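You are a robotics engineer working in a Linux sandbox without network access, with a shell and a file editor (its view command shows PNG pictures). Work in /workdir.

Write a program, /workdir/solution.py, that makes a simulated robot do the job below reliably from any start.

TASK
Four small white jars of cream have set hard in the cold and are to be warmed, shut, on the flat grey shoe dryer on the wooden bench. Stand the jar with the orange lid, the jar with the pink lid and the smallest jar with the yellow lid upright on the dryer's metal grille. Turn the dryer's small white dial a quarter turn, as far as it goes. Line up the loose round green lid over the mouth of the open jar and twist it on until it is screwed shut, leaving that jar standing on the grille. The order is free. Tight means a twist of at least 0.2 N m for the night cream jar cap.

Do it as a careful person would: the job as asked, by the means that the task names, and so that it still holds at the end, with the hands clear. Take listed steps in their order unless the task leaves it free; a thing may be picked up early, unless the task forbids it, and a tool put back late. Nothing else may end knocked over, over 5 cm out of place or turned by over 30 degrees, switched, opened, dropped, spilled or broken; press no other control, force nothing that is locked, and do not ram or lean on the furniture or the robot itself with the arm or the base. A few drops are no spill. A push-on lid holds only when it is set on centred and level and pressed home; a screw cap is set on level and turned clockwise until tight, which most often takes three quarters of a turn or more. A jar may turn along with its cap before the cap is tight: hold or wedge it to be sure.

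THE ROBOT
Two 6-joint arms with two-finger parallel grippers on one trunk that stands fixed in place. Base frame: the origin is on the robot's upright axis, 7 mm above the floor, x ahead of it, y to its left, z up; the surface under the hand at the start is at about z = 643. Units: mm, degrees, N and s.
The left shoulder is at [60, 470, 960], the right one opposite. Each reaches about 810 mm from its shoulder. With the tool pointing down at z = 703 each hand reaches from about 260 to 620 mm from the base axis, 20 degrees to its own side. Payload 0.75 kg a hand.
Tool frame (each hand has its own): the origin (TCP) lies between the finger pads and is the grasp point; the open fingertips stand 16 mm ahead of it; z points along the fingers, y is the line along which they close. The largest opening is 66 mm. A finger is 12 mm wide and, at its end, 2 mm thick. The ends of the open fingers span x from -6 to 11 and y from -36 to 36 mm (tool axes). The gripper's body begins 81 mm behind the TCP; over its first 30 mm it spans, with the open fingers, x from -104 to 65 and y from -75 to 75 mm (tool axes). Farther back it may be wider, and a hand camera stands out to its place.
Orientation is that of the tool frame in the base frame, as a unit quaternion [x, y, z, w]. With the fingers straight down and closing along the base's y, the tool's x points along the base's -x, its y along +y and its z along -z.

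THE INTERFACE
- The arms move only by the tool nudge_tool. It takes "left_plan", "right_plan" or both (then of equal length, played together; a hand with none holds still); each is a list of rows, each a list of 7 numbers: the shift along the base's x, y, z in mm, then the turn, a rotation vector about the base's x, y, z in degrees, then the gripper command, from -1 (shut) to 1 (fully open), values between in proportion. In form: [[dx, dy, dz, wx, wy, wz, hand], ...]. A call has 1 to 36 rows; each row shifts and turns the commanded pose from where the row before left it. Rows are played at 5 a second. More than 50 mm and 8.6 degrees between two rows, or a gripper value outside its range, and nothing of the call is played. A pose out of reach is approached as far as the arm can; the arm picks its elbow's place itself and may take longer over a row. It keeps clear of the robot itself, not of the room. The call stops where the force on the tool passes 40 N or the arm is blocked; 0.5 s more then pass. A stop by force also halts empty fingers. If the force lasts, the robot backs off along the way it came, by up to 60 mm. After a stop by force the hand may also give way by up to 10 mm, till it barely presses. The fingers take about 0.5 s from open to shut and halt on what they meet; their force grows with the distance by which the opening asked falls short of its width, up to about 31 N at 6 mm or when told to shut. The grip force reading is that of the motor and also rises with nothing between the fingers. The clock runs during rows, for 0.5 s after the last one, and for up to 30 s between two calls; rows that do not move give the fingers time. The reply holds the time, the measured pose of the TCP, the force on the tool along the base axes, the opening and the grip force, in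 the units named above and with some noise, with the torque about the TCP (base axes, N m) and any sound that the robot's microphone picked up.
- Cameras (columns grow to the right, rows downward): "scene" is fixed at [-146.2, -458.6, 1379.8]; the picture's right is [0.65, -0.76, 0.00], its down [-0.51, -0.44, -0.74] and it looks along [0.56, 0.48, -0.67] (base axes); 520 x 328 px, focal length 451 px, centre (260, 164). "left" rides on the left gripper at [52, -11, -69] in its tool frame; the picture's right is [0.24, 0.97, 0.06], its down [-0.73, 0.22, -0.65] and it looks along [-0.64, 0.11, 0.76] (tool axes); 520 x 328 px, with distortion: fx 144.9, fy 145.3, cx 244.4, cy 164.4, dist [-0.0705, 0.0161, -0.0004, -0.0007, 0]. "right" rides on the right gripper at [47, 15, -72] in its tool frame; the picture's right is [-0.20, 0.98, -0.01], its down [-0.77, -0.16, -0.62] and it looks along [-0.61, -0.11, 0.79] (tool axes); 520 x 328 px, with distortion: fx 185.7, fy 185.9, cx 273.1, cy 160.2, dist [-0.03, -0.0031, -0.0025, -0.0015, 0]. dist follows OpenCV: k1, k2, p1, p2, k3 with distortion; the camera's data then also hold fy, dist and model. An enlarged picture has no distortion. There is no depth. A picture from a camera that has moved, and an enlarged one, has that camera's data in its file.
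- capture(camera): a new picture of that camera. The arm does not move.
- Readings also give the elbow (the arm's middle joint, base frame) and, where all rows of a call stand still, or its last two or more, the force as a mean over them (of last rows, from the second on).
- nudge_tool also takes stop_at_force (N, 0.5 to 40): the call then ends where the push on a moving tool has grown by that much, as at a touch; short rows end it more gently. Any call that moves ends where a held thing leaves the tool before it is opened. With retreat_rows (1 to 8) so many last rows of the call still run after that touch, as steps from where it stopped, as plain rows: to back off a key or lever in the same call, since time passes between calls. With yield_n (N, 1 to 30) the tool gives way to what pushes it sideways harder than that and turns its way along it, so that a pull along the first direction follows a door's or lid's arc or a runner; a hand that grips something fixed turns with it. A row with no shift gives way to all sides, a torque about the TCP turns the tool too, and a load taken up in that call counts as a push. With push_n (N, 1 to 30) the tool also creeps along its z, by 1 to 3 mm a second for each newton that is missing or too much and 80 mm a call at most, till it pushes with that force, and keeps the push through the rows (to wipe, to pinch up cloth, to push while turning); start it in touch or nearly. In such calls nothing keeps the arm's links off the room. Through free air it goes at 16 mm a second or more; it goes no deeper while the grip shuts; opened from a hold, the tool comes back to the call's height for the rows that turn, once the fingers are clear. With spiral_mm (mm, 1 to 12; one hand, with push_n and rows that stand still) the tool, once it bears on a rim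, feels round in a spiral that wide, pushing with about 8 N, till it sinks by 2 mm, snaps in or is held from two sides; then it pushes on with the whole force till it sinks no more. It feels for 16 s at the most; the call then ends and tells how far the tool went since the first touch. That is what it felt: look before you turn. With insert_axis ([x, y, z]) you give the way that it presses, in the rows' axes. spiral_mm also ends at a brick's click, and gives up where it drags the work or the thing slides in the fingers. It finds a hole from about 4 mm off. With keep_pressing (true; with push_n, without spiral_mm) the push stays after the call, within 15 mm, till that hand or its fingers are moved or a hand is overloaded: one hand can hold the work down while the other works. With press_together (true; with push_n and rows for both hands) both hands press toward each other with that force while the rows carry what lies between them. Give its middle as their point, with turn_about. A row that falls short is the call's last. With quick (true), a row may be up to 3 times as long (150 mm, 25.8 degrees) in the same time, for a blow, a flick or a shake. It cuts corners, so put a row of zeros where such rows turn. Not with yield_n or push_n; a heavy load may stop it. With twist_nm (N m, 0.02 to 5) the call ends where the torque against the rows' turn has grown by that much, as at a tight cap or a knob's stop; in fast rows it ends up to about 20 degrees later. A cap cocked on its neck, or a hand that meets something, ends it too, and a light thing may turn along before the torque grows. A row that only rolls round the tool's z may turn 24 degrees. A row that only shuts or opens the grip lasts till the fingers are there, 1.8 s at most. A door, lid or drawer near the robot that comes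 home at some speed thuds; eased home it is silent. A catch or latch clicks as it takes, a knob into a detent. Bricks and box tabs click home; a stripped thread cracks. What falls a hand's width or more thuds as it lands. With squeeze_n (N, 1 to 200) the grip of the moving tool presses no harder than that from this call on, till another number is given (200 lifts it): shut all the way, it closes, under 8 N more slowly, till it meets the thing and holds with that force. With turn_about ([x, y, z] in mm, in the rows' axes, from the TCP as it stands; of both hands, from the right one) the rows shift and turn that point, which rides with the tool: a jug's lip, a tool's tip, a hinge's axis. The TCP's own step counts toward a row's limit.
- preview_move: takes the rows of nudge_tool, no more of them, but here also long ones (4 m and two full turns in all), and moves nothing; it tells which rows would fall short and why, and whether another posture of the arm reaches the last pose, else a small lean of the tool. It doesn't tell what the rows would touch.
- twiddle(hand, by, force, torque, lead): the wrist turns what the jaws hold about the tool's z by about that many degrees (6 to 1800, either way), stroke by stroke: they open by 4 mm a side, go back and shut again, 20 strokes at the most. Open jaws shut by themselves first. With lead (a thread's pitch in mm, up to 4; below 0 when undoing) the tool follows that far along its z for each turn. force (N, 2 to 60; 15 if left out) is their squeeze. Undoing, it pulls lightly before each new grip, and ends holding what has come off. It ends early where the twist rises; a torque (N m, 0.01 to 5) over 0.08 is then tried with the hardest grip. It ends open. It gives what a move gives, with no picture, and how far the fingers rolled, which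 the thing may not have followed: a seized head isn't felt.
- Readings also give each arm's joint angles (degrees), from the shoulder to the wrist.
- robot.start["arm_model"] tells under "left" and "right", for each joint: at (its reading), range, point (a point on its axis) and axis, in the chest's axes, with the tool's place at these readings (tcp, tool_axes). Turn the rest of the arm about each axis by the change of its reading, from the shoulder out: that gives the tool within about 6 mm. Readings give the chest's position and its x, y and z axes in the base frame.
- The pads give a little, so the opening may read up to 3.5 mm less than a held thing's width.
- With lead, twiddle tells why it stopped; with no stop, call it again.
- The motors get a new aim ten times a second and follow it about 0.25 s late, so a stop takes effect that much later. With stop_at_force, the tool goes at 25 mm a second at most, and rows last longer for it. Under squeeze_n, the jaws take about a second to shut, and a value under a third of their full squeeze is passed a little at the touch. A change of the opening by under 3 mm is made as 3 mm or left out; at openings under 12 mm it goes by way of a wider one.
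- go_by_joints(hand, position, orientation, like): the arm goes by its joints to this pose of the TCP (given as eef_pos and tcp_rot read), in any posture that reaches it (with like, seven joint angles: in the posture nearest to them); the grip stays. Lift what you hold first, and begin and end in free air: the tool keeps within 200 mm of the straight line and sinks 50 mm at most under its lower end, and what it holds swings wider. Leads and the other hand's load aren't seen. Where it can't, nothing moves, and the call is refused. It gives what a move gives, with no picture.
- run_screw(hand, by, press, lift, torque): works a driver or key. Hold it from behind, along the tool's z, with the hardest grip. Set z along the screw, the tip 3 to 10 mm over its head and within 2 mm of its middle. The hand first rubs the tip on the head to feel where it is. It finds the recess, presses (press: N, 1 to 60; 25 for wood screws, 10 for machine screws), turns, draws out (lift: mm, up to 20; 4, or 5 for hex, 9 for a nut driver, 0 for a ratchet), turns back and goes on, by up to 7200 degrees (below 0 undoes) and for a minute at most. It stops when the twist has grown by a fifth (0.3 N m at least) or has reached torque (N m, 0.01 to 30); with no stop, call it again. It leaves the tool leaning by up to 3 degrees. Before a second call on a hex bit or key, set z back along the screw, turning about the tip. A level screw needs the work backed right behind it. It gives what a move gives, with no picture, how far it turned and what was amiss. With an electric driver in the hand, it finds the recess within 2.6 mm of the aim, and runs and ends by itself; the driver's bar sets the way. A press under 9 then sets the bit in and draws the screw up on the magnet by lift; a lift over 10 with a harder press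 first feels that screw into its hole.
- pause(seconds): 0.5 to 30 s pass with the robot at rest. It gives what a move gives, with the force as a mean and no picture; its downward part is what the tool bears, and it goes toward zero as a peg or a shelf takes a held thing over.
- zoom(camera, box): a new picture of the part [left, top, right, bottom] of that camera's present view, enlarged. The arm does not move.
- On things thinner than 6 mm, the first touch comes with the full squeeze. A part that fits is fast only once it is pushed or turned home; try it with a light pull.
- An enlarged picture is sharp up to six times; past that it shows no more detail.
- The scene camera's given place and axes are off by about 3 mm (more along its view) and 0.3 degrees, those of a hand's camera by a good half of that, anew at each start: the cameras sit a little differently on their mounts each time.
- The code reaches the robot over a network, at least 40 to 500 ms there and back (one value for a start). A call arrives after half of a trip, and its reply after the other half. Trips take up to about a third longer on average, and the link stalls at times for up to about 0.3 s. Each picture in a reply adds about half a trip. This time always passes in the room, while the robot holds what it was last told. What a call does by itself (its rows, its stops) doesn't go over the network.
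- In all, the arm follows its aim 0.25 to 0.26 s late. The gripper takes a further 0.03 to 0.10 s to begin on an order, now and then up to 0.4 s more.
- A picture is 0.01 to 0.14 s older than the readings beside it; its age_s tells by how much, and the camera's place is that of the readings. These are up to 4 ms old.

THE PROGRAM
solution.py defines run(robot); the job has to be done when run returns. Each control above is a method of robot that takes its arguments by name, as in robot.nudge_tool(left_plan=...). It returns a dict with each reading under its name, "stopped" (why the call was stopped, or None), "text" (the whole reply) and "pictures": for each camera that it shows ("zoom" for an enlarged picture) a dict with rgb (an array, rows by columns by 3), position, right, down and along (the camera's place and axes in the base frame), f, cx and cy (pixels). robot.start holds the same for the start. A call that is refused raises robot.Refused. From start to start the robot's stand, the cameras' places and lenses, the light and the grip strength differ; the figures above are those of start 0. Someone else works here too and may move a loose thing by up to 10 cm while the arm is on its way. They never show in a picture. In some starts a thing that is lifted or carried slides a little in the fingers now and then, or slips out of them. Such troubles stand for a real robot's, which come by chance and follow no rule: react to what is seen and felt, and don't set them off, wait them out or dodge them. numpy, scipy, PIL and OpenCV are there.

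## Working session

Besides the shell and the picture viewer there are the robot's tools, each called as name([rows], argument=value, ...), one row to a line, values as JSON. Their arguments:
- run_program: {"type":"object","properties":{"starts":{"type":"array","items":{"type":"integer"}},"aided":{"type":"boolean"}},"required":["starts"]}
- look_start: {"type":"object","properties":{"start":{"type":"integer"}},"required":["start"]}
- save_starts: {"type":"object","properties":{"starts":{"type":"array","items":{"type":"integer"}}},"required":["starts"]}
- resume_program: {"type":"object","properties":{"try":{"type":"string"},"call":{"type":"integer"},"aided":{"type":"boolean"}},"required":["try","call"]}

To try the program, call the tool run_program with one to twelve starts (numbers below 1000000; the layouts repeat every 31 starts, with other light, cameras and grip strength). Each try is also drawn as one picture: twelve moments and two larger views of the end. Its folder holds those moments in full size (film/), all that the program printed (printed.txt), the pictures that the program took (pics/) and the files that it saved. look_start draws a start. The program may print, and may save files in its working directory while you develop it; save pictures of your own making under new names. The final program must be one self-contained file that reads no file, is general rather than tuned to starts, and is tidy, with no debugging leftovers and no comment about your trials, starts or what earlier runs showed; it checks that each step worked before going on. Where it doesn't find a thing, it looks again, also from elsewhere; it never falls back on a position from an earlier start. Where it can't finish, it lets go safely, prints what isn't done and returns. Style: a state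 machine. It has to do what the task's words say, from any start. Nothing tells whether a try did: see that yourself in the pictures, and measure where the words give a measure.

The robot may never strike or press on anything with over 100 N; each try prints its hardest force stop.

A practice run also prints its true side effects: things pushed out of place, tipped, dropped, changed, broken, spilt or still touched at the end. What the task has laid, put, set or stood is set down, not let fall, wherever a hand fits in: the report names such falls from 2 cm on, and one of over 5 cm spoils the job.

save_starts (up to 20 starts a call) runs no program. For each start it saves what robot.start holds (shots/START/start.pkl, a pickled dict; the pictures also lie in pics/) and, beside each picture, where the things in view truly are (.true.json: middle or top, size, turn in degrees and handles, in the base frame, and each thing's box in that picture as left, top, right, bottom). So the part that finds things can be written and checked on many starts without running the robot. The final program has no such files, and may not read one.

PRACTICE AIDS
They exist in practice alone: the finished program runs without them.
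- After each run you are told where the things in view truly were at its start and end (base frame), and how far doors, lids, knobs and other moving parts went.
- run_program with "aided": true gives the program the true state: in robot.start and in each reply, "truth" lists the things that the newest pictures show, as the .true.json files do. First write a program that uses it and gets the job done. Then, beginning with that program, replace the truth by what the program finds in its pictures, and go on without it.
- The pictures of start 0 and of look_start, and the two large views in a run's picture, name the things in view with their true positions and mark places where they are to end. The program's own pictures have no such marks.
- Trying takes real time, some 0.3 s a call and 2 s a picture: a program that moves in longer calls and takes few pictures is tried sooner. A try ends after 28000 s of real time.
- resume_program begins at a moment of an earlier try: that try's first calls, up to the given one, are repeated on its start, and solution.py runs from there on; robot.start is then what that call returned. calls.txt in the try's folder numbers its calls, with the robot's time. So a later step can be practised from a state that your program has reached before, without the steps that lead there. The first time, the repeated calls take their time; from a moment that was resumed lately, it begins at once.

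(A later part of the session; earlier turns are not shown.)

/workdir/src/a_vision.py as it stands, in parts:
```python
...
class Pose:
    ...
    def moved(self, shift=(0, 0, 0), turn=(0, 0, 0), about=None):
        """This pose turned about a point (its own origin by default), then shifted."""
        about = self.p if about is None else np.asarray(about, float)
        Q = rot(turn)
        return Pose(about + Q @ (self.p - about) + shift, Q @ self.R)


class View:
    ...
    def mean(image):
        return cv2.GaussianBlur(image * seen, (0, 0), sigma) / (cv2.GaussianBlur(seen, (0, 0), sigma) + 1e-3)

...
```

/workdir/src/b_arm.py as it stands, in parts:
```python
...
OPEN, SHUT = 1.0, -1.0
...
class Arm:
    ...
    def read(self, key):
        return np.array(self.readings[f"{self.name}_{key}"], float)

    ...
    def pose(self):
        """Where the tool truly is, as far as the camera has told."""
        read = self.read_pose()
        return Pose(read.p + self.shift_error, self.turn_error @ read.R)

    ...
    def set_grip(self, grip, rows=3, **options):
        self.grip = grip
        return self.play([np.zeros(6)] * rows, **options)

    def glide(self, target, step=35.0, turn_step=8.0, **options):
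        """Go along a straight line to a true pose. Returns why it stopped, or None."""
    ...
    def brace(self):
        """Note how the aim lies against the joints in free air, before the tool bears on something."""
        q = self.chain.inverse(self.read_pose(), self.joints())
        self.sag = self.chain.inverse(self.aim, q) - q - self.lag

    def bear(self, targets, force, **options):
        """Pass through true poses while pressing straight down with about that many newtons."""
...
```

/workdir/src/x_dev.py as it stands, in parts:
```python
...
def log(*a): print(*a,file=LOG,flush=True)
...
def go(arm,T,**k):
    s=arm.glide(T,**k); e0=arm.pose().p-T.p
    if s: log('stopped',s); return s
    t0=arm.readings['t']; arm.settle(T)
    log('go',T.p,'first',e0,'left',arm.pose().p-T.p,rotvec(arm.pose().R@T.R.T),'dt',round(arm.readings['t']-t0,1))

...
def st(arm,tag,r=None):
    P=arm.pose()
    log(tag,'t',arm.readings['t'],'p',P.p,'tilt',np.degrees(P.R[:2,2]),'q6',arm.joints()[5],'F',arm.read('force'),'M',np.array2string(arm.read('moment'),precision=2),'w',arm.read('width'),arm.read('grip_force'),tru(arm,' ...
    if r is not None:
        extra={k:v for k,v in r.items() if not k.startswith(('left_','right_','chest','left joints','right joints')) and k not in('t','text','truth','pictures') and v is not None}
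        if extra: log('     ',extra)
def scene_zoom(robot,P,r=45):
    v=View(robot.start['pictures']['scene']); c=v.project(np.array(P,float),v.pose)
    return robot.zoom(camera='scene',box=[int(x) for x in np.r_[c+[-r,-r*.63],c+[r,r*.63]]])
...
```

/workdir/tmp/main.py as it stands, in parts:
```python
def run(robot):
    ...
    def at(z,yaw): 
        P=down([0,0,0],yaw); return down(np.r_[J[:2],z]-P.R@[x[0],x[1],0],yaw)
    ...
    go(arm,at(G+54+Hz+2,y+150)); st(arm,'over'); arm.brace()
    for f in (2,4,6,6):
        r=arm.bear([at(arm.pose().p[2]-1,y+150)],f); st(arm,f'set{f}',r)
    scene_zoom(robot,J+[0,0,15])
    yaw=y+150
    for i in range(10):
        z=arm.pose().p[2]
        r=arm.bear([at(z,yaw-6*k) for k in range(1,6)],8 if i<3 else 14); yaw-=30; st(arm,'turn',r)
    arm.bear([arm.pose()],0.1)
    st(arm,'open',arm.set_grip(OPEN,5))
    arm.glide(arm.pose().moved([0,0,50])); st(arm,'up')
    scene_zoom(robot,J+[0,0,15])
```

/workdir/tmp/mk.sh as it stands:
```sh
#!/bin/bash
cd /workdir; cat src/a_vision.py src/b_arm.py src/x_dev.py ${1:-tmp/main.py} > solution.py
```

```bash
cd /workdir; cat $(ls -d runs/*_start5 | tail -1)/log.txt
```

```text
go [466.1 534.8 808. ] first [-5.6 -1.  -1.4] left [-0.2 -0.6 -0.7] [-0.1 -0.   0.2] dt 3.2
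mount [-3.2  1.4 -1.1]
register 243 19 [-1.1 -0.4 -0.8] [ 0.1 -0.7 -1.6]
go [504. 474. 748.] first [-5.4  1.2  0.1] left [ 0.2  0.2 -0.7] [0.1 0.1 0.4] dt 2.3
register 139 12 [-0.5 -0.3 -0.4] [-0.2  0.   0. ]
go [504. 474. 740.] first [-0.9 -0.2  1.2] left [-0.5 -0.1 -0.2] [ 0.1  0.1 -0.2] dt 1.6
hover t 11.8 p [503.5 473.9 739.8] tilt [-0.1  0.1] q6 1.4 F [-13.2  -0.2   5.8] M [ 0.03  0.28 -0.04] w 66.0 0.2 eam jar:[387.0, 597.0, 735.0] y-137.0 t0 jar cap:[504.0, 474.0, 714.0] y-137.0 t0
down t 13.0 p [503.5 473.2 727. ] tilt [-0.  -0.1] q6 1.2 F [-12.2   1.1   6.7] M [ 0.11  0.48 -0.04] w 66.0 0.1 eam jar:[387.0, 597.0, 735.0] y-137.0 t0 jar cap:[504.0, 474.0, 714.0] y-137.0 t0
shut t 14.7 p [504.2 473.7 727.2] tilt [ 0.1 -0. ] q6 1.2 F [-14.    0.4   6. ] M [-0.08  0.15  0.05] w 55.2 27.8 eam jar:[387.0, 597.0, 735.0] y-137.0 t0 jar cap:[505.0, 475.0, 715.0] y-137.0 t0
go [504. 474. 803.] first [ 2.3 -0.5 -3.1] left [-0.6  0.2  0.7] [-0.   0.   0.1] dt 2.4
lifted t 18.3 p [503.4 474.2 803.7] tilt [-0. -0.] q6 1.5 F [-16.   -1.1   1.5] M [ 0.09 -0.44 -0.03] w 55.2 28.3 eam jar:[387.0, 597.0, 735.0] y-137.0 t0 jar cap:[504.0, 475.0, 791.0] y-136.0 t0
held [ 1.3  0.1  7.6  0.7 -0.2] 0.8055555555555556
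pred [502.  474.2 789.8]
go [387.  598.3 803. ] first [ 1.6 -1.2  3. ] left [-0.5 -0.2  0.8] [ 0.   0.1 -0.1] dt 4.6
go [385.7 597.3 790.1] first [-2.6  0.8 -1.2] left [ 0.4 -0.2 -0.3] [ 0.1  0.  -0. ] dt 1.6
register 44 3 [1.  1.3 0.3] [0.2 0.1 0.1]
go [385.7 597.3 784.1] first [1.1 0.2 3. ] left [-0.  -0.1 -0.4] [-0.   0.1  0.1] dt 0.7
over t 32.1 p [385.7 597.1 783.7] tilt [-0.1 -0. ] q6 151.4 F [3.  1.3 5. ] M [-0.19  0.43  0.06] w 55.2 28.4 eam jar:[387.0, 597.0, 735.0] y-137.0 t0 jar cap:[387.0, 597.0, 771.0] y34.0 t0
set2 t 33.0 p [384.7 596.8 781.6] tilt [ 0.1 -0. ] q6 151.4 F [3.3 1.8 6.4] M [-0.18  0.34 -0.03] w 55.2 28.3 eam jar:[387.0, 597.0, 735.0] y-137.0 t0 jar cap:[386.0, 597.0, 769.0] y34.0 t0
set4 t 33.7 p [384.  596.7 779. ] tilt [-0.1 -0. ] q6 151.4 F [5.1 2.7 5.2] M [-0.19  0.39  0.  ] w 55.2 27.9 eam jar:[387.0, 597.0, 735.0] y-137.0 t0 jar cap:[386.0, 597.0, 766.0] y34.0 t0
set6 t 34.5 p [383.4 596.2 776.1] tilt [-0.4 -0.2] q6 151.4 F [0.6 0.3 6.4] M [ 0.08 -0.03 -0.02] w 54.9 27.3 eam jar:[384.0, 596.0, 736.0] y-137.0 t3 jar cap:[385.0, 596.0, 764.0] y37.0 t3
set6 t 35.3 p [383.3 596.3 775.8] tilt [-0.4 -0.2] q6 151.4 F [ 0.8 -0.3 13.4] M [-0.12  0.33 -0.03] w 54.9 27.4 eam jar:[384.0, 596.0, 736.0] y-137.0 t2 jar cap:[385.0, 596.0, 764.0] y37.0 t2
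turn t 36.9 p [383.1 597.2 774.7] tilt [-0.3 -0.1] q6 121.6 F [-2.9  0.3 11.4] M [0.12 0.06 0.17] w 54.9 27.0 eam jar:[385.0, 596.0, 735.0] y-140.0 t0 jar cap:[385.0, 596.0, 762.0] y7.0 t0
turn t 38.5 p [383.4 597.6 774.4] tilt [-0.3  0. ] q6 92.0 F [-2.8 -0.4 13.5] M [-0.11  0.35  0.11] w 54.9 27.7 eam jar:[384.0, 596.0, 735.0] y-140.0 t0 jar cap:[384.0, 596.0, 762.0] y-22.0 t0
turn t 40.0 p [383.8 597.2 774. ] tilt [-0.4 -0. ] q6 61.8 F [-0.5 -0.2 11.8] M [0.01 0.14 0.1 ] w 54.9 27.4 eam jar:[384.0, 596.0, 735.0] y-141.0 t0 jar cap:[384.0, 596.0, 762.0] y-53.0 t0
turn t 41.8 p [384.3 596.8 773.5] tilt [-0.2 -0.2] q6 31.5 F [-3.7 -1.4 15.5] M [ 0.2  -0.11  0.  ] w 54.9 27.5 eam jar:[384.0, 596.0, 735.0] y-142.0 t0 jar cap:[384.0, 596.0, 761.0] y-83.0 t0
turn t 43.4 p [384.8 596.3 773.3] tilt [-0.2 -0.1] q6 1.7 F [-5.3 -2.5 16.4] M [ 0.26 -0.11  0.  ] w 54.9 27.8 eam jar:[383.0, 596.0, 735.0] y-142.0 t0 jar cap:[383.0, 596.0, 761.0] y-113.0 t0
turn t 44.9 p [384.8 595.5 772.8] tilt [-0.3 -0.2] q6 -28.1 F [-7.3 -3.7 16.9] M [ 0.41 -0.36  0.01] w 54.9 27.6 eam jar:[383.0, 596.0, 735.0] y-142.0 t0 jar cap:[383.0, 596.0, 761.0] y-143.0 t0
turn t 46.5 p [384.8 594.9 772.4] tilt [-0.5 -0.2] q6 -57.6 F [-2.1 -1.6 20.7] M [ 0.27 -0.08  0.09] w 54.9 27.6 eam jar:[383.0, 596.0, 735.0] y-142.0 t0 jar cap:[384.0, 596.0, 760.0] y-173.0 t0
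turn t 48.1 p [384.3 594.4 771.9] tilt [-0.5 -0.1] q6 -87.5 F [ 1.6  0.6 22.3] M [-0.01  0.33  0.08] w 54.9 27.3 eam jar:[384.0, 596.0, 735.0] y-143.0 t0 jar cap:[384.0, 596.0, 760.0] y158.0 t0
turn t 49.6 p [385.1 594.8 771.5] tilt [-0.2 -0. ] q6 -116.9 F [ 4.7  2.4 21.1] M [-0.12  0.61  0.15] w 54.9 27.1 eam jar:[386.0, 596.0, 735.0] y-153.0 t0 jar cap:[386.0, 596.0, 760.0] y128.0 t0
turn t 51.2 p [384.7 595.4 771.5] tilt [-0.2 -0.2] q6 -147.8 F [ 8.2  1.3 18.8] M [0.25 0.   0.14] w 54.9 27.0 eam jar:[386.0, 597.0, 735.0] y176.0 t0 jar cap:[386.0, 597.0, 760.0] y98.0 t0
open t 54.9 p [384.6 595.5 771.7] tilt [-0.3  0.1] q6 -147.2 F [-0.6  0.8  1. ] M [-0.12  0.05  0.05] w 65.7 0.0 eam jar:[386.0, 597.0, 735.0] y176.0 t0 jar cap:[386.0, 597.0, 760.0] y98.0 t0
up t 55.9 p [384.3 595.8 818.5] tilt [-0.1 -0. ] q6 -148.0 F [ -2.8  -2.3 -10.2] M [ 0.2  -0.36 -0.06] w 65.7 0.1 eam jar:[386.0, 597.0, 735.0] y176.0 t0 jar cap:[386.0, 597.0, 760.0] y98.0 t0
```

```bash
cd /workdir; python3 - <<'E'
s=open('tmp/main.py').read()
a=s.index("    arm.bear([arm.pose()],0.1)")
s=s[:a]+'''    def mz(n=8):
        M=[];F=[]
        for _ in range(n):
            rd.update(robot.pause(seconds=0.5)); M.append(arm.read('moment')); F.append(arm.read('force'))
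        return np.array2string(np.mean(M,0),precision=3),np.round(np.std(M,0)[2],3),np.mean(F,0)
    zz=arm.pose().p[2]
    arm.bear([arm.pose()],0.1); arm.set_grip(OPEN,5)
    go(arm,at(zz+25,yaw)); arm.glide(at(zz+25,yaw+150)); log('free ccw',*mz())
    arm.glide(at(zz+25,yaw+310)); yaw+=300; arm.glide(at(zz+25,yaw),turn_step=3); log('free cw',*mz())
    T={t['name']:t for t in rd['truth']}; J=np.array(T['night cream jar']['centre'])
    go(arm,at(zz+3,yaw)); go(arm,at(zz,yaw)); arm.brace(); arm.set_grip(SHUT,5)
    for f in (8,14,20,25,30,34):
        arm.bear([at(arm.pose().p[2],yaw)],f); st(arm,f'press{f}')
        for i in range(2):
            z=arm.pose().p[2]
            r=arm.bear([at(z,yaw-4*k) for k in range(1,6)],f); yaw-=20; st(arm,'turn',r); log('      ',*mz())
    arm.bear([arm.pose()],0.1)
    st(arm,'open',arm.set_grip(OPEN,5))
    arm.glide(arm.pose().moved([0,0,50])); st(arm,'up')
    scene_zoom(robot,J+[0,0,15])
'''
open('tmp/main.py','w').write(s)
E
tmp/mk.sh
```

```text
(no output)
```

run_program(starts=[5], aided=true)

```text
start 5: the program ran to its end; ended at 220 s after 198 calls; force stops 0; side effects: none; picture: runs/011_start5/film.png
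truly, at the start (base frame, mm): chest rub jar middle [632.0, 297.0, 684.0], turned -129.0 degrees; shoe dryer grille top [511.0, 604.0, 708.0], turned -47.0 degrees; lip balm jar middle [701.0, 376.0, 673.0], turned -134.0 degrees; face cream jar middle [304.0, 670.0, 683.0], turned -146.0 degrees; shoe dryer dial middle [558.0, 394.0, 757.0], turned to 0.0 degrees (shut 0.0, open 90.0); night cream jar middle [387.0, 597.0, 735.0], turned -137.0 degrees; night cream jar cap middle [504.0, 474.0, 714.0], turned -137.0 degrees; shoe dryer middle [535.0, 579.0, 703.0], turned -47.0 degrees; face cream jar cap middle [304.0, 670.0, 705.0], turned -146.0 degrees; chest rub jar cap middle [632.0, 297.0, 707.0], turned -129.0 degrees; lip balm jar cap middle [701.0, 376.0, 685.0], turned -134.0 degrees
truly, at the end (base frame, mm): chest rub jar middle [632.0, 297.0, 684.0], turned -129.0 degrees; shoe dryer grille top [511.0, 604.0, 708.0], turned -47.0 degrees; lip balm jar middle [701.0, 376.0, 673.0], turned -134.0 degrees; face cream jar middle [304.0, 670.0, 683.0], turned -146.0 degrees; shoe dryer dial middle [558.0, 394.0, 757.0], turned to 0.0 degrees (shut 0.0, open 90.0); night cream jar middle [375.0, 588.0, 735.0], turned 89.0 degrees; night cream jar cap middle [375.0, 588.0, 760.0], turned -145.0 degrees; face cream jar cap middle [304.0, 670.0, 705.0], turned -146.0 degrees; shoe dryer middle [535.0, 579.0, 703.0], turned -47.0 degrees; rubber duck middle [514.0, 857.0, 696.0], turned -159.0 degrees; chest rub jar cap middle [632.0, 297.0, 707.0], turned -129.0 degrees; lip balm jar cap middle [701.0, 376.0, 685.0], turned -134.0 degrees
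truly, parts that move: shoe dryer dial turns from 0 (shut) to 90 (open) degrees: 0 at the start, 0 to 0 on the way, 0 at the end; shoe polisher switch slides from 0 (shut) to 12 (open) mm: -0 at the start, -0 to -0 on the way, -0 at the end
```

```bash
cd /workdir; tail -n 42 $(ls -d runs/*_start5 | tail -1)/log.txt | sed 's/eam jar/J/; s/jar cap/C/; s/\.0\b//g'
```

```text
turn t 44.7 p [388.2 593.6 781.3] tilt [-0.4 -0.6] q6 -27.7 F [-1.  -2.4 14.1] M [-0.07 -0.51  0.13] w 54.9 28.2 J:[390, 589, 735] y-169 t0 C:[386, 593, 767] y-143 t4
turn t 46.3 p [388.6 591.3 780.7] tilt [-0.6 -0.6] q6 -57.3 F [ 5.5 -0.6 19.9] M [-0.38  0.59  0.13] w 54.9 27.8 J:[387, 587, 735] y171 t0 C:[387, 592, 767] y-173 t4
turn t 47.8 p [386.4 590.7 778.7] tilt [-0.7 -0.5] q6 -87.3 F [ 5.  -0.5 17. ] M [-0.17  0.33  0.11] w 54.9 27.6 J:[384, 587, 735] y146 t0 C:[386, 591, 766] y159 t7
turn t 49.4 p [384.7 589.8 776.5] tilt [-0.7 -0.7] q6 -117.3 F [ 8.6  0.3 17.4] M [0.09 0.26 0.13] w 54.9 27.2 J:[382, 589, 735] y127 t0 C:[385, 589, 765] y130 t7
turn t 51 p [380.3 591.3 772.7] tilt [-1.2 -0.8] q6 -148 F [ 6.8  2.1 10.9] M [-0.17  0.2   0.01] w 54.6 26.6 J:[380, 591, 735] y102 t1 C:[381, 591, 763] y100 t1
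go [385.1 594.6 797.7] first [-1.6 -0.4 -0.2] left [-0.6  0.3  0. ] [-0.1  0.2  0. ] dt 0.7
free ccw [ 0.095 -0.444  0.035] 0.02 [-12.9  -4.5   1.7]
free cw [ 0.152 -0.429  0.061] 0.018 [-10.1  -3.6   2.3]
go [377.  591.5 775.7] first [ 0.1 -0.5  2.3] left [ 0.7 -0.6 -0.7] [ 0.  -0.2 -0.1] dt 0.9
go [377.  591.5 772.7] first [-0.9  0.1 -0.3] left [-0.3 -0.3 -0.3] [-0.2 -0.  -0.4] dt 2.3
press8 t 90.3 p [377.4 591.4 772.3] tilt [ 0.3 -0.3] q6 151.2 F [3.3 1.4 7.2] M [-0.17  0.49 -0.02] w 54.9 27.9 J:[381, 590, 735] y102 t0 C:[381, 590, 763] y100 t0
turn t 91.9 p [377.3 591.6 772.2] tilt [ 0.2 -0.1] q6 131.9 F [-4.  -2.7  9.7] M [ 0.   -0.12  0.01] w 54.9 27.9 J:[380, 590, 735] y101 t0 C:[380, 590, 763] y80 t0
       [ 0.016 -0.336 -0.016] 0.021 [-5.  -3.2  9.6]
turn t 101.8 p [377.8 592.2 771.7] tilt [ 0.  -0.2] q6 112.3 F [-8.7 -3.7 10.7] M [ 0.09 -0.32  0.01] w 54.9 27.8 J:[380, 589, 735] y100 t0 C:[380, 589, 762] y61 t0
       [-0.081  0.086 -0.012] 0.03 [-2.6 -1.1 10.4]
press14 t 111.2 p [377.7 592.2 771.6] tilt [ 0.1 -0.1] q6 111.8 F [-2.3 -1.2 14.6] M [-0.23 -0.06  0.06] w 54.9 27.8 J:[380, 589, 735] y99 t0 C:[380, 589, 762] y60 t0
turn t 112.7 p [377.7 592.  771.4] tilt [-0.  -0.2] q6 92 F [-2.5 -1.8 14.9] M [-0.06  0.18  0.03] w 54.9 27.9 J:[379, 588, 735] y98 t0 C:[379, 588, 762] y41 t0
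       [ 0.053 -0.04   0.   ] 0.018 [-2.5 -1.4 15.4]
turn t 122.8 p [378.3 591.8 771.2] tilt [-0.  -0.2] q6 72.3 F [-5.6 -4.  12.6] M [ 0.01 -0.39  0.18] w 54.9 27.9 J:[379, 588, 735] y97 t0 C:[379, 588, 762] y21 t0
       [ 0.034 -0.429  0.11 ] 0.031 [-6.8 -3.3 12.5]
press20 t 132.1 p [377.7 591.8 770.9] tilt [-0.2 -0.2] q6 71.6 F [-3.2 -3.  20. ] M [-0.1   0.05  0.08] w 54.9 28.2 J:[378, 588, 735] y97 t0 C:[378, 588, 762] y20 t0
turn t 133.7 p [378.3 591.5 770.7] tilt [-0.2 -0.1] q6 52.6 F [-4.3 -3.2 19.4] M [-0.19  0.09  0.13] w 54.9 27.8 J:[378, 588, 735] y96 t0 C:[377, 588, 762] y1 t0
       [-0.005 -0.223  0.106] 0.023 [-4.4 -2.4 19.5]
turn t 143.6 p [379.2 591.1 770.7] tilt [-0.2  0.1] q6 32.8 F [-8.4 -4.  19.6] M [-0.05 -0.35  0.2 ] w 54.9 27.6 J:[377, 588, 735] y96 t0 C:[377, 588, 761] y-19 t0
       [ 0.004 -0.417  0.105] 0.03 [-8.4 -4.2 20. ]
press25 t 153 p [379.1 591.3 770.7] tilt [-0.3  0.1] q6 32.6 F [-6.3 -2.  23. ] M [ 0.01 -0.3   0.09] w 54.9 27.7 J:[377, 588, 735] y95 t0 C:[377, 588, 761] y-20 t0
turn t 154.5 p [379.7 590.7 770.2] tilt [-0.5 -0.1] q6 13.1 F [-9.5 -3.9 24.8] M [ 0.   -0.39  0.18] w 54.9 27.8 J:[377, 588, 735] y95 t0 C:[377, 588, 761] y-39 t0
       [-0.042 -0.41   0.082] 0.029 [-9.3 -3.9 25.6]
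turn t 164.7 p [380.2 589.6 769.9] tilt [-0.6 -0. ] q6 -6.7 F [-5.7 -2.9 25. ] M [-0.06 -0.05  0.11] w 54.9 27.7 J:[377, 588, 735] y95 t0 C:[377, 588, 761] y-59 t0
       [-0.002 -0.136  0.047] 0.023 [-5.  -3.1 25. ]
press30 t 174 p [380.  589.8 769.8] tilt [-0.6 -0.2] q6 -7.4 F [ 3.5 -0.9 29.3] M [-0.14  0.4   0.02] w 54.9 27.9 J:[377, 589, 735] y94 t0 C:[377, 589, 761] y-60 t0
turn t 175.6 p [380.1 588.9 769.7] tilt [-0.6 -0.1] q6 -26.6 F [ 2.8  0.4 28.3] M [ 0.11 -0.21  0.13] w 54.9 27.7 J:[377, 589, 735] y94 t0 C:[377, 589, 761] y-79 t0
       [0.005 0.025 0.068] 0.023 [ 2.3  0.1 27.7]
turn t 185.7 p [380.2 588.1 769.5] tilt [-0.7  0.2] q6 -46 F [-1.2  0.5 30.9] M [ 0.07 -0.25  0.09] w 54.9 28.1 J:[377, 589, 735] y94 t0 C:[377, 589, 760] y-99 t0
       [-0.019  0.229  0.062] 0.017 [ 0.2  1.1 30.5]
press34 t 194.9 p [380.3 588.  769.2] tilt [-0.6  0.2] q6 -46.4 F [-2.1 -1.  33.7] M [0.2  0.03 0.01] w 54.9 28 J:[377, 589, 735] y93 t0 C:[377, 589, 760] y-100 t0
turn t 196.4 p [379.5 587.2 768.9] tilt [-0.7  0.1] q6 -65.8 F [ 4.1  2.6 31.4] M [ 0.16 -0.07  0.1 ] w 54.9 28 J:[377, 589, 735] y93 t0 C:[377, 589, 760] y-119 t0
       [0.057 0.049 0.073] 0.019 [ 4.3  1.7 30.1]
turn t 206.4 p [376.3 585.6 763.8] tilt [-1.  -0.2] q6 -86 F [ 7.6  1.8 24.1] M [-0.01  0.2   0.18] w 54 25.1 J:[375, 588, 735] y90 t0 C:[375, 588, 760] y-144 t0
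       [0.043 0.014 0.085] 0.048 [ 5.9  2.  24.4]
open t 219.1 p [376.2 585.4 763.8] tilt [-1.1  0.3] q6 -85.5 F [1.2 0.6 0.5] M [-0.1   0.    0.05] w 66 0 J:[375, 588, 735] y89 t0 C:[375, 588, 760] y-145 t0
up t 220.1 p [379.6 586.1 816.1] tilt [-0.7  0.1] q6 -86.1 F [-2.4 -1.9 -9.5] M [ 0.2  -0.36 -0.08] w 66 0 J:[375, 588, 735] y89 t0 C:[375, 588, 760] y-145 t0
```

```bash
cd /workdir && ls && ls src tmp runs && cat src/a_vision.py
```

```text
pics
runs
shots
solution.py
src
start0
tmp
runs:
002_start1
004_start0
005_start0
005_start5
005_start8
006_start8
007_start5
007_start8
008_start5
009_start5
010_start5
011_start5

src:
a_vision.py
b_arm.py
x_dev.py

tmp:
dbg.py
ev1.pkl
ev1.py
ev2.py
fing.py
fing2.py
g.png
grid.py
he.py
kin.py
m0.png
m1.png
m2.png
main.py
mk.sh
ml.png
mont.py
mr.png
pl.py
rect.py
stiff.py
tab.py
tab2.py
import math

import cv2
import numpy as np
from scipy.optimize import least_squares
from scipy.spatial.transform import Rotation

UP = np.array([0.0, 0.0, 1.0])

SLAT_PITCH = 20.0
SLAT_V = np.arange(15) * SLAT_PITCH - 136.5
SLAT_HALF_WIDTH = 4.5
SLAT_HALF_LENGTH = 130.0


def unit(v):
    return v / np.linalg.norm(v)


def rot(vector):
    """Rotation matrix of a rotation vector in degrees."""
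    return Rotation.from_rotvec(np.asarray(vector, float), degrees=True).as_matrix()


def rotvec(matrix):
    return Rotation.from_matrix(matrix).as_rotvec(degrees=True)


def wrap(degrees):
    return (degrees + 180.0) % 360.0 - 180.0


class Pose:
    """A rigid transform: a place p and axes R."""

    def __init__(self, p, R):
        self.p = np.array(p, float)
        self.R = np.array(R, float)

    def __matmul__(self, other):
        return Pose(self.apply(other.p), self.R @ other.R)

    def inv(self):
        return Pose(-self.R.T @ self.p, self.R.T)

    def apply(self, points):
        return np.asarray(points, float) @ self.R.T + self.p

    def local(self, points):
        return (np.asarray(points, float) - self.p) @ self.R

    def moved(self, shift=(0, 0, 0), turn=(0, 0, 0), about=None):
        """This pose turned about a point (its own origin by default), then shifted."""
        about = self.p if about is None else np.asarray(about, float)
        Q = rot(turn)
        return Pose(about + Q @ (self.p - about) + shift, Q @ self.R)


class View:
    """A picture with its lens and the camera's pose as it was read."""

    def __init__(self, picture):
        axes = np.column_stack([picture["right"], picture["down"], picture["along"]])
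        self.pose = Pose(picture["position"], Rotation.from_matrix(axes).as_matrix())
        self.rgb = np.asarray(picture["rgb"])
        self.height, self.width = self.rgb.shape[:2]
        self.f = np.array([picture["f"], picture.get("fy", picture["f"])], float)
        self.centre = np.array([picture["cx"], picture["cy"]], float)
        self.dist = np.array(picture.get("dist", np.zeros(5)), float)
        self.log = np.log(self.rgb.astype(np.float32) + 6.0)

    def project(self, points, pose):
        """Pixel coordinates of points for a camera at pose; NaN where out of the lens's field."""
        q = pose.local(points)
        depth = np.where(q[..., 2] > 1.0, q[..., 2], np.nan)
        x, y = q[..., 0] / depth, q[..., 1] / depth
        if self.dist.any():
            k1, k2, p1, p2, k3 = self.dist
            r2 = x * x + y * y
            r2 = np.where(r2 < 4.0, r2, np.nan)
            gain = 1 + r2 * (k1 + r2 * (k2 + r2 * k3))
            x, y = (x * gain + 2 * p1 * x * y + p2 * (r2 + 2 * x * x),
                    y * gain + p1 * (r2 + 2 * y * y) + 2 * p2 * x * y)
        return np.stack([x, y], -1) * self.f + self.centre

    def sample(self, image, points, pose):
        """Values of image at the points' projections; NaN outside the picture."""
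        px = np.nan_to_num(self.project(points, pose) - 0.5, nan=-10.0).clip(-10, 1e4)
        grid = px.reshape(-1, px.shape[-2], 2).astype(np.float32)
        out = cv2.remap(image, grid, None, cv2.INTER_LINEAR, borderValue=(np.nan,) * 4)
        return out.reshape(px.shape[:-1] + image.shape[2:])

    def slat_image(self):
        """High where the surface is brighter and warmer, as the slats are against the housing."""
        warm = cv2.GaussianBlur(self.log[..., 0] - self.log[..., 2], (0, 0), 0.7)
        return self.log.mean(2) + 2.0 * warm


def plane_grid(us, vs, z=0.0):
    u, v = np.meshgrid(us, vs)
    return np.stack([u, v, np.full_like(u, z)], -1)


def stripes(flat, step):
    """The stripes of a flattened picture, with shading and strong edges evened out."""
    seen = np.isfinite(flat).astype(np.float32)
    flat = np.nan_to_num(flat)
    sigma = 0.4 * SLAT_PITCH / step

    def mean(image):
        return cv2.GaussianBlur(image * seen, (0, 0), sigma) / (cv2.GaussianBlur(seen, (0, 0), sigma) + 1e-3)

    band = flat - mean(flat)
    return band / np.sqrt(mean(band * band) + 0.05 ** 2) * seen


def stripe_peak(band, step, max_turn, max_scale):
    """Strength, direction (degrees off the rows' normal) and relative period of the stripes."""
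    size = 512
    spectrum = np.abs(np.fft.rfft2(band.T, (size, size)))
    fu = np.fft.fftfreq(size, step)[:, None]
    fv = np.fft.rfftfreq(size, step)[None, :]
    period = 1.0 / (np.hypot(fu, fv) * SLAT_PITCH + 1e-9)
    turn = np.degrees(np.arctan2(-fu, fv))
    spectrum[(np.abs(turn) > max_turn) | (np.abs(period - 1) > max_scale)] = 0
    i = np.unravel_index(spectrum.argmax(), spectrum.shape)
    return spectrum[i], turn[i], period[i]


def slat_template(us, vs):
    u, v = np.meshgrid(us, vs)
    inside = (np.abs(u) <= SLAT_HALF_LENGTH) & (np.abs(v - SLAT_V.mean()) <= 7.75 * SLAT_PITCH)
    return (np.cos(2 * np.pi * (v - SLAT_V[0]) / SLAT_PITCH) * inside).astype(np.float32)


def coarse_grille(view, pose, pivot, max_tilt):
    """Camera pose in the dryer's frame to within a few mm, from a guess that is degrees off."""
    image, step = view.slat_image(), 2.5
    span = np.arange(-170.0, 171.0, step)
    grid = plane_grid(span, span)

    def trial(tilt):
        band = stripes(view.sample(image, grid, pose.moved(turn=[*tilt, 0], about=pivot)), step)
        return stripe_peak(band, step, 12.0, 0.15)

    tilt = np.zeros(2)
    for reach, count in ((max_tilt, 7), (max_tilt / 4, 5), (max_tilt / 12, 3)):
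        offsets = np.linspace(-reach, reach, count)
        tilts = [tilt + (a, b) for a in offsets for b in offsets]
        tilt = max(tilts, key=lambda t: trial(t)[0])
    _, turn, period = trial(tilt)
    pose = pose.moved(turn=[*tilt, -turn], about=pivot)
    return pose.moved(shift=[0, 0, pose.p[2] * (1 / period - 1)])


def slat_phase(view, pose):
    """The pose shifted across the slats so that the stripes fall on them."""
    us, vs = np.arange(-130.0, 131.0, 2.5), np.arange(-150.0, 151.0, 2.5)
    band = stripes(view.sample(view.slat_image(), plane_grid(us, vs), pose), 2.5)
    phase = np.angle(band.sum(1) @ np.exp(2j * np.pi * (vs - SLAT_V[0]) / SLAT_PITCH))
    return pose.moved(shift=[0, -phase * SLAT_PITCH / (2 * np.pi), 0])


def best_match(profiles, template, step):
    """Offset from the middle, correlation and contrast of template's best match in each profile."""
    template = template - template.mean()
    template /= np.linalg.norm(template)
    windows = np.lib.stride_tricks.sliding_window_view(profiles, len(template), -1)
    gain = windows @ template
    spread = windows.std(-1) * math.sqrt(len(template))
    match = np.nan_to_num(gain / (spread + 0.01), nan=-1.0)
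    i = match.argmax(-1)[..., None].clip(1, match.shape[-1] - 2)
    a, b, c = (np.take_along_axis(match, i + k, -1)[..., 0] for k in (-1, 0, 1))
    is_peak = (b >= a) & (b >= c) & (a > -1) & (c > -1)
    fraction = (0.5 * (a - c) / np.minimum(a - 2 * b + c, -1e-9)).clip(-1, 1)
    offset = (i[..., 0] + fraction - (match.shape[-1] - 1) / 2) * step
    contrast = np.nan_to_num(np.take_along_axis(gain, i, -1)[..., 0]) / math.sqrt(len(template))
    return offset, np.where(is_peak, b, -1.0), contrast


def slat_marks(view, image, pose, reach, end_reach):
    """Points seen on the slats' middle lines and ends: (points, axis measured, true value)."""
    step = 0.5
    us = np.arange(-115.0, 116.0, 10.0)
    t = np.arange(-13 - reach, 13.01 + reach, step)
    u, v, du, dv = np.meshgrid(us, SLAT_V, np.linspace(-4, 4, 5), t, indexing="ij")
    profiles = view.sample(image, np.stack([u + du, v + dv, 0 * u], -1), pose).mean(2)
    t = np.arange(-13, 13.01, step)
    offset, match, contrast = best_match(profiles, np.clip(SLAT_HALF_WIDTH - np.abs(t), -1, 1), step)
    good = (match > 0.8) & (contrast > 0.03)
    u, v = u[:, :, 0, 0][good], v[:, :, 0, 0][good]
    lines = np.column_stack([u, v + offset[good], 0 * u, np.ones_like(u), v])

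    t = np.arange(-10 - end_reach, 10.01 + end_reach, step)
    across = np.array([-11, -9, -2.5, -1, 1, 2.5, 9, 11])
    side, v, dv, du = np.meshgrid([-1.0, 1.0], SLAT_V, across, t, indexing="ij")
    values = view.sample(image, np.stack([side * (SLAT_HALF_LENGTH + du), v + dv, 0 * v], -1), pose)
    profiles = np.einsum("ijkl,k->ijl", values, np.where(np.abs(across) < 5, 0.25, -0.25))
    offset, match, contrast = best_match(profiles, np.clip(-np.arange(-10, 10.01, step), -1, 1), step)
    outside = (side[:, :, 0] * 0 + t > offset[..., None] + 3) & (t < offset[..., None] + 10)
    rest = np.abs(np.nansum(profiles * outside, -1)) / np.maximum(outside.sum(-1), 1)
    good = (match > 0.8) & (contrast > 0.03) & (rest < 0.7 * contrast)
    side, v = side[:, :, 0, 0][good], v[:, :, 0, 0][good]
    ends = np.column_stack([side * (SLAT_HALF_LENGTH + offset[good]), v, 0 * v, 0 * v, side * SLAT_HALF_LENGTH])
    return lines, ends


def fit_grille(view, pose, pivot, shift_sd=30.0, turn_sd=10.0):
    """Refine the camera's pose in the dryer's frame on the slats. Returns pose and marks used."""
    image, guess, x = view.slat_image(), pose, np.zeros(6)
    prior = np.array([shift_sd] * 3 + [turn_sd] * 3)
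    for reach, end_reach, soft in ((6, 4, 1.0), (5, 20, 1.0), (3, 6, 0.5), (2, 2, 0.3)):
        lines, ends = slat_marks(view, image, pose, reach, end_reach)
        marks = np.vstack([lines, ends])
        if len(lines) < 25:
            return None
        rays = pose.local(marks[:, :3])
        axis, rows = marks[:, 3].astype(int), np.arange(len(marks))
        weight = np.clip(np.median(np.linalg.norm(rays, axis=1)) / np.linalg.norm(rays, axis=1), 0.3, 2.0)

        def misses(x):
            camera = guess.moved(x[:3], x[3:], pivot)
            d = rays @ camera.R.T
            hits = camera.p - d * (camera.p[2] / d[:, 2:])
            return (hits[rows, axis] - marks[:, 4]) * weight

        x = least_squares(lambda x: np.r_[misses(x), 0.3 * x / prior], x, loss="cauchy", f_scale=soft).x
        pose = guess.moved(x[:3], x[3:], pivot)
    close = np.abs(misses(x)) < 1.0
    return pose, lines[close[:len(lines)]], ends[close[len(lines):]], misses(x)


def pick(image, px):
    """Values of image at pixel coordinates; NaN outside the picture."""
    grid = np.nan_to_num(px - 0.5, nan=-10.0).clip(-10, 1e4).reshape(-1, px.shape[-2], 2).astype(np.float32)
    out = cv2.remap(image, grid, None, cv2.INTER_LINEAR, borderValue=(np.nan,) * 4)
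    return out.reshape(px.shape[:-1] + image.shape[2:])


def edge_offsets(image, px, normals, reach, least):
    """How far along each normal image falls most steeply; NaN where it falls by less than least."""
    t = np.arange(-reach - 3.0, reach + 3.01, 0.5)
    along = normals[:, ::-1] * [1, -1]
    lines = px[:, None, None] + t[:, None] * normals[:, None, None] + np.array([-1.0, 0, 1.0])[:, None, None] * along[:, None, None]
    profiles = pick(image, lines).mean(1)
    kernel = np.array([1, 2, 3, 4, 4, 3, 0, -3, -4, -4, -3, -2, -1]) / 17.0
    fall = np.nan_to_num(np.lib.stride_tricks.sliding_window_view(profiles, len(kernel), -1) @ kernel)
    i = fall.argmax(1).clip(1, fall.shape[1] - 2)
    a, b, c = (fall[np.arange(len(i)), i + k] for k in (-1, 0, 1))
    offset = (i + (0.5 * (a - c) / np.minimum(a - 2 * b + c, -1e-9)).clip(-1, 1)) * 0.5 - reach
    return np.where((b > least) & (b >= a) & (b >= c), offset, np.nan)


def fit_outline(image, outline, x, spread, reaches, least):
    """Fit the parameters x of outline(x) -> (pixels, outward normals) to where image falls off.

    Returns them, and for each point of the outline how many pixels its edge lies off (NaN: none seen).
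    """
    guess = x = np.array(x, float)
    for reach in reaches:
        px, normals = outline(x)
        offsets = edge_offsets(image, px, normals, reach, least)
        seen = np.isfinite(offsets)
        if seen.sum() < 10:
            return x, np.full(len(px), np.nan)
        edges = px + normals * offsets[:, None]

        def misses(x):
            return np.nan_to_num(((edges - outline(x)[0]) * normals).sum(1)[seen], nan=50.0)

        x = least_squares(lambda x: np.r_[misses(x), (x - guess) / spread], x,
                          loss="cauchy", f_scale=max(0.5, reach / 6), max_nfev=15).x
    return x, ((edges - outline(x)[0]) * normals).sum(1)


def edge_pixels(view, camera, points, tangents, inner):
    """Pixels of points on an outline, and its normals there, pointing away from the inner points."""
    px = view.project(points, camera)
    normals = (view.project(points + 0.2 * tangents, camera) - px)[:, ::-1] * [1, -1]
    normals /= np.linalg.norm(normals, axis=1, keepdims=True) + 1e-12
    return px, normals * np.sign(((px - view.project(inner, camera)) * normals).sum(1))[:, None]


def finger_outline(width):
    """Points on the edges of both fingertips in the tool's frame, their tangents and inner points."""
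    points, tangents, inner = [], [], []
    for side in (-1.0, 1.0):
        y = side * width / 2
        for origin, way, first, last in (([3.4, y, 16], [1, 0, 0], -3.8, 3.8),
                                         ([-1.57, y, 16], [-0.136, 0, -1], 2, 20),
                                         ([8.37, y + 2.25 * side, 16], [0.204, 0.424 * side, -1], 1, 12)):
            points += [np.add(origin, t * np.array(way)) for t in np.linspace(first, last, 12)]
            tangents += [way] * 12
            inner += [[3.4, y + 3 * side, 8]] * 12
    return np.array(points), np.array(tangents, float), np.array(inner)


def fit_mount(view, mount, width):
    """The camera's true pose on the hand, from where it sees the fingertips; None if unsure."""
    points, tangents, inner = finger_outline(width)
    dark, mm = -view.log.mean(2), view.f[0] / 100
    smooth = cv2.GaussianBlur(dark, (0, 0), 0.6 * mm)
    normals = edge_pixels(view, mount, points, tangents, inner)[1] * mm
    span = np.arange(-8.0, 8.1)
    shifts = np.stack(np.meshgrid(span, span, span[::2]), -1).reshape(-1, 3)
    px = view.project(points - shifts[:, None], mount)
    score = np.nan_to_num(np.tanh((pick(smooth, px - normals) - pick(smooth, px + normals)) / 0.3)).mean(1)
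    shift, misses = fit_outline(dark, lambda x: edge_pixels(view, mount.moved(x), points, tangents, inner),
                                shifts[score.argmax()], 10.0, (6, 3, 2), 0.12)
    fitting = (np.abs(misses) < 1.2).reshape(6, -1).mean(1)
    return mount.moved(shift) if fitting.mean() > 0.7 and min(fitting[0], fitting[3]) > 0.4 else None


def round_outline(view, camera, top, axis, profile, count=72):
    """Outline of a round thing whose profile is a list of (radius, depth below its top)."""
    first = unit(np.cross(axis, [1.0, 0.3, 0.1]))
    angles = np.arange(count) * 2 * np.pi / count
    outward = np.outer(np.cos(angles), first) + np.outer(np.sin(angles), np.cross(axis, first))
    radius, depth = np.array(profile, float).T
    eye = camera.p - top
    widest = ((radius - (outward @ eye)[:, None]) / (eye @ axis + depth)).argmax(1)
    middles = top - np.outer(depth[widest], axis)
    return edge_pixels(view, camera, middles + outward * radius[widest, None], np.cross(axis, outward), middles)


def lid_profile(radius, height=12.5):
    return [(radius - 1.0, 0.0), (radius - 0.3, 0.3), (radius, 1.0), (radius, height)]


def chroma(log_rgb):
    """Colour without brightness: red against green, and both against blue."""
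    r, g, b = log_rgb[..., 0], log_rgb[..., 1], log_rgb[..., 2]
    return np.stack([r - g, (r + g) / 2 - b], -1)


def likeness(view, camera, top, radius):
    """An image that is high where the colour is that of the level disc at top."""
    colours = cv2.GaussianBlur(chroma(view.log), (0, 0), 0.8)
    span = np.linspace(-0.5, 0.5, 9) * radius
    own = np.nanmedian(view.sample(colours, top + plane_grid(span, span), camera).reshape(-1, 2), 0)
    return -np.tanh(np.linalg.norm(colours - own.astype(np.float32), axis=-1) / 0.5)
```

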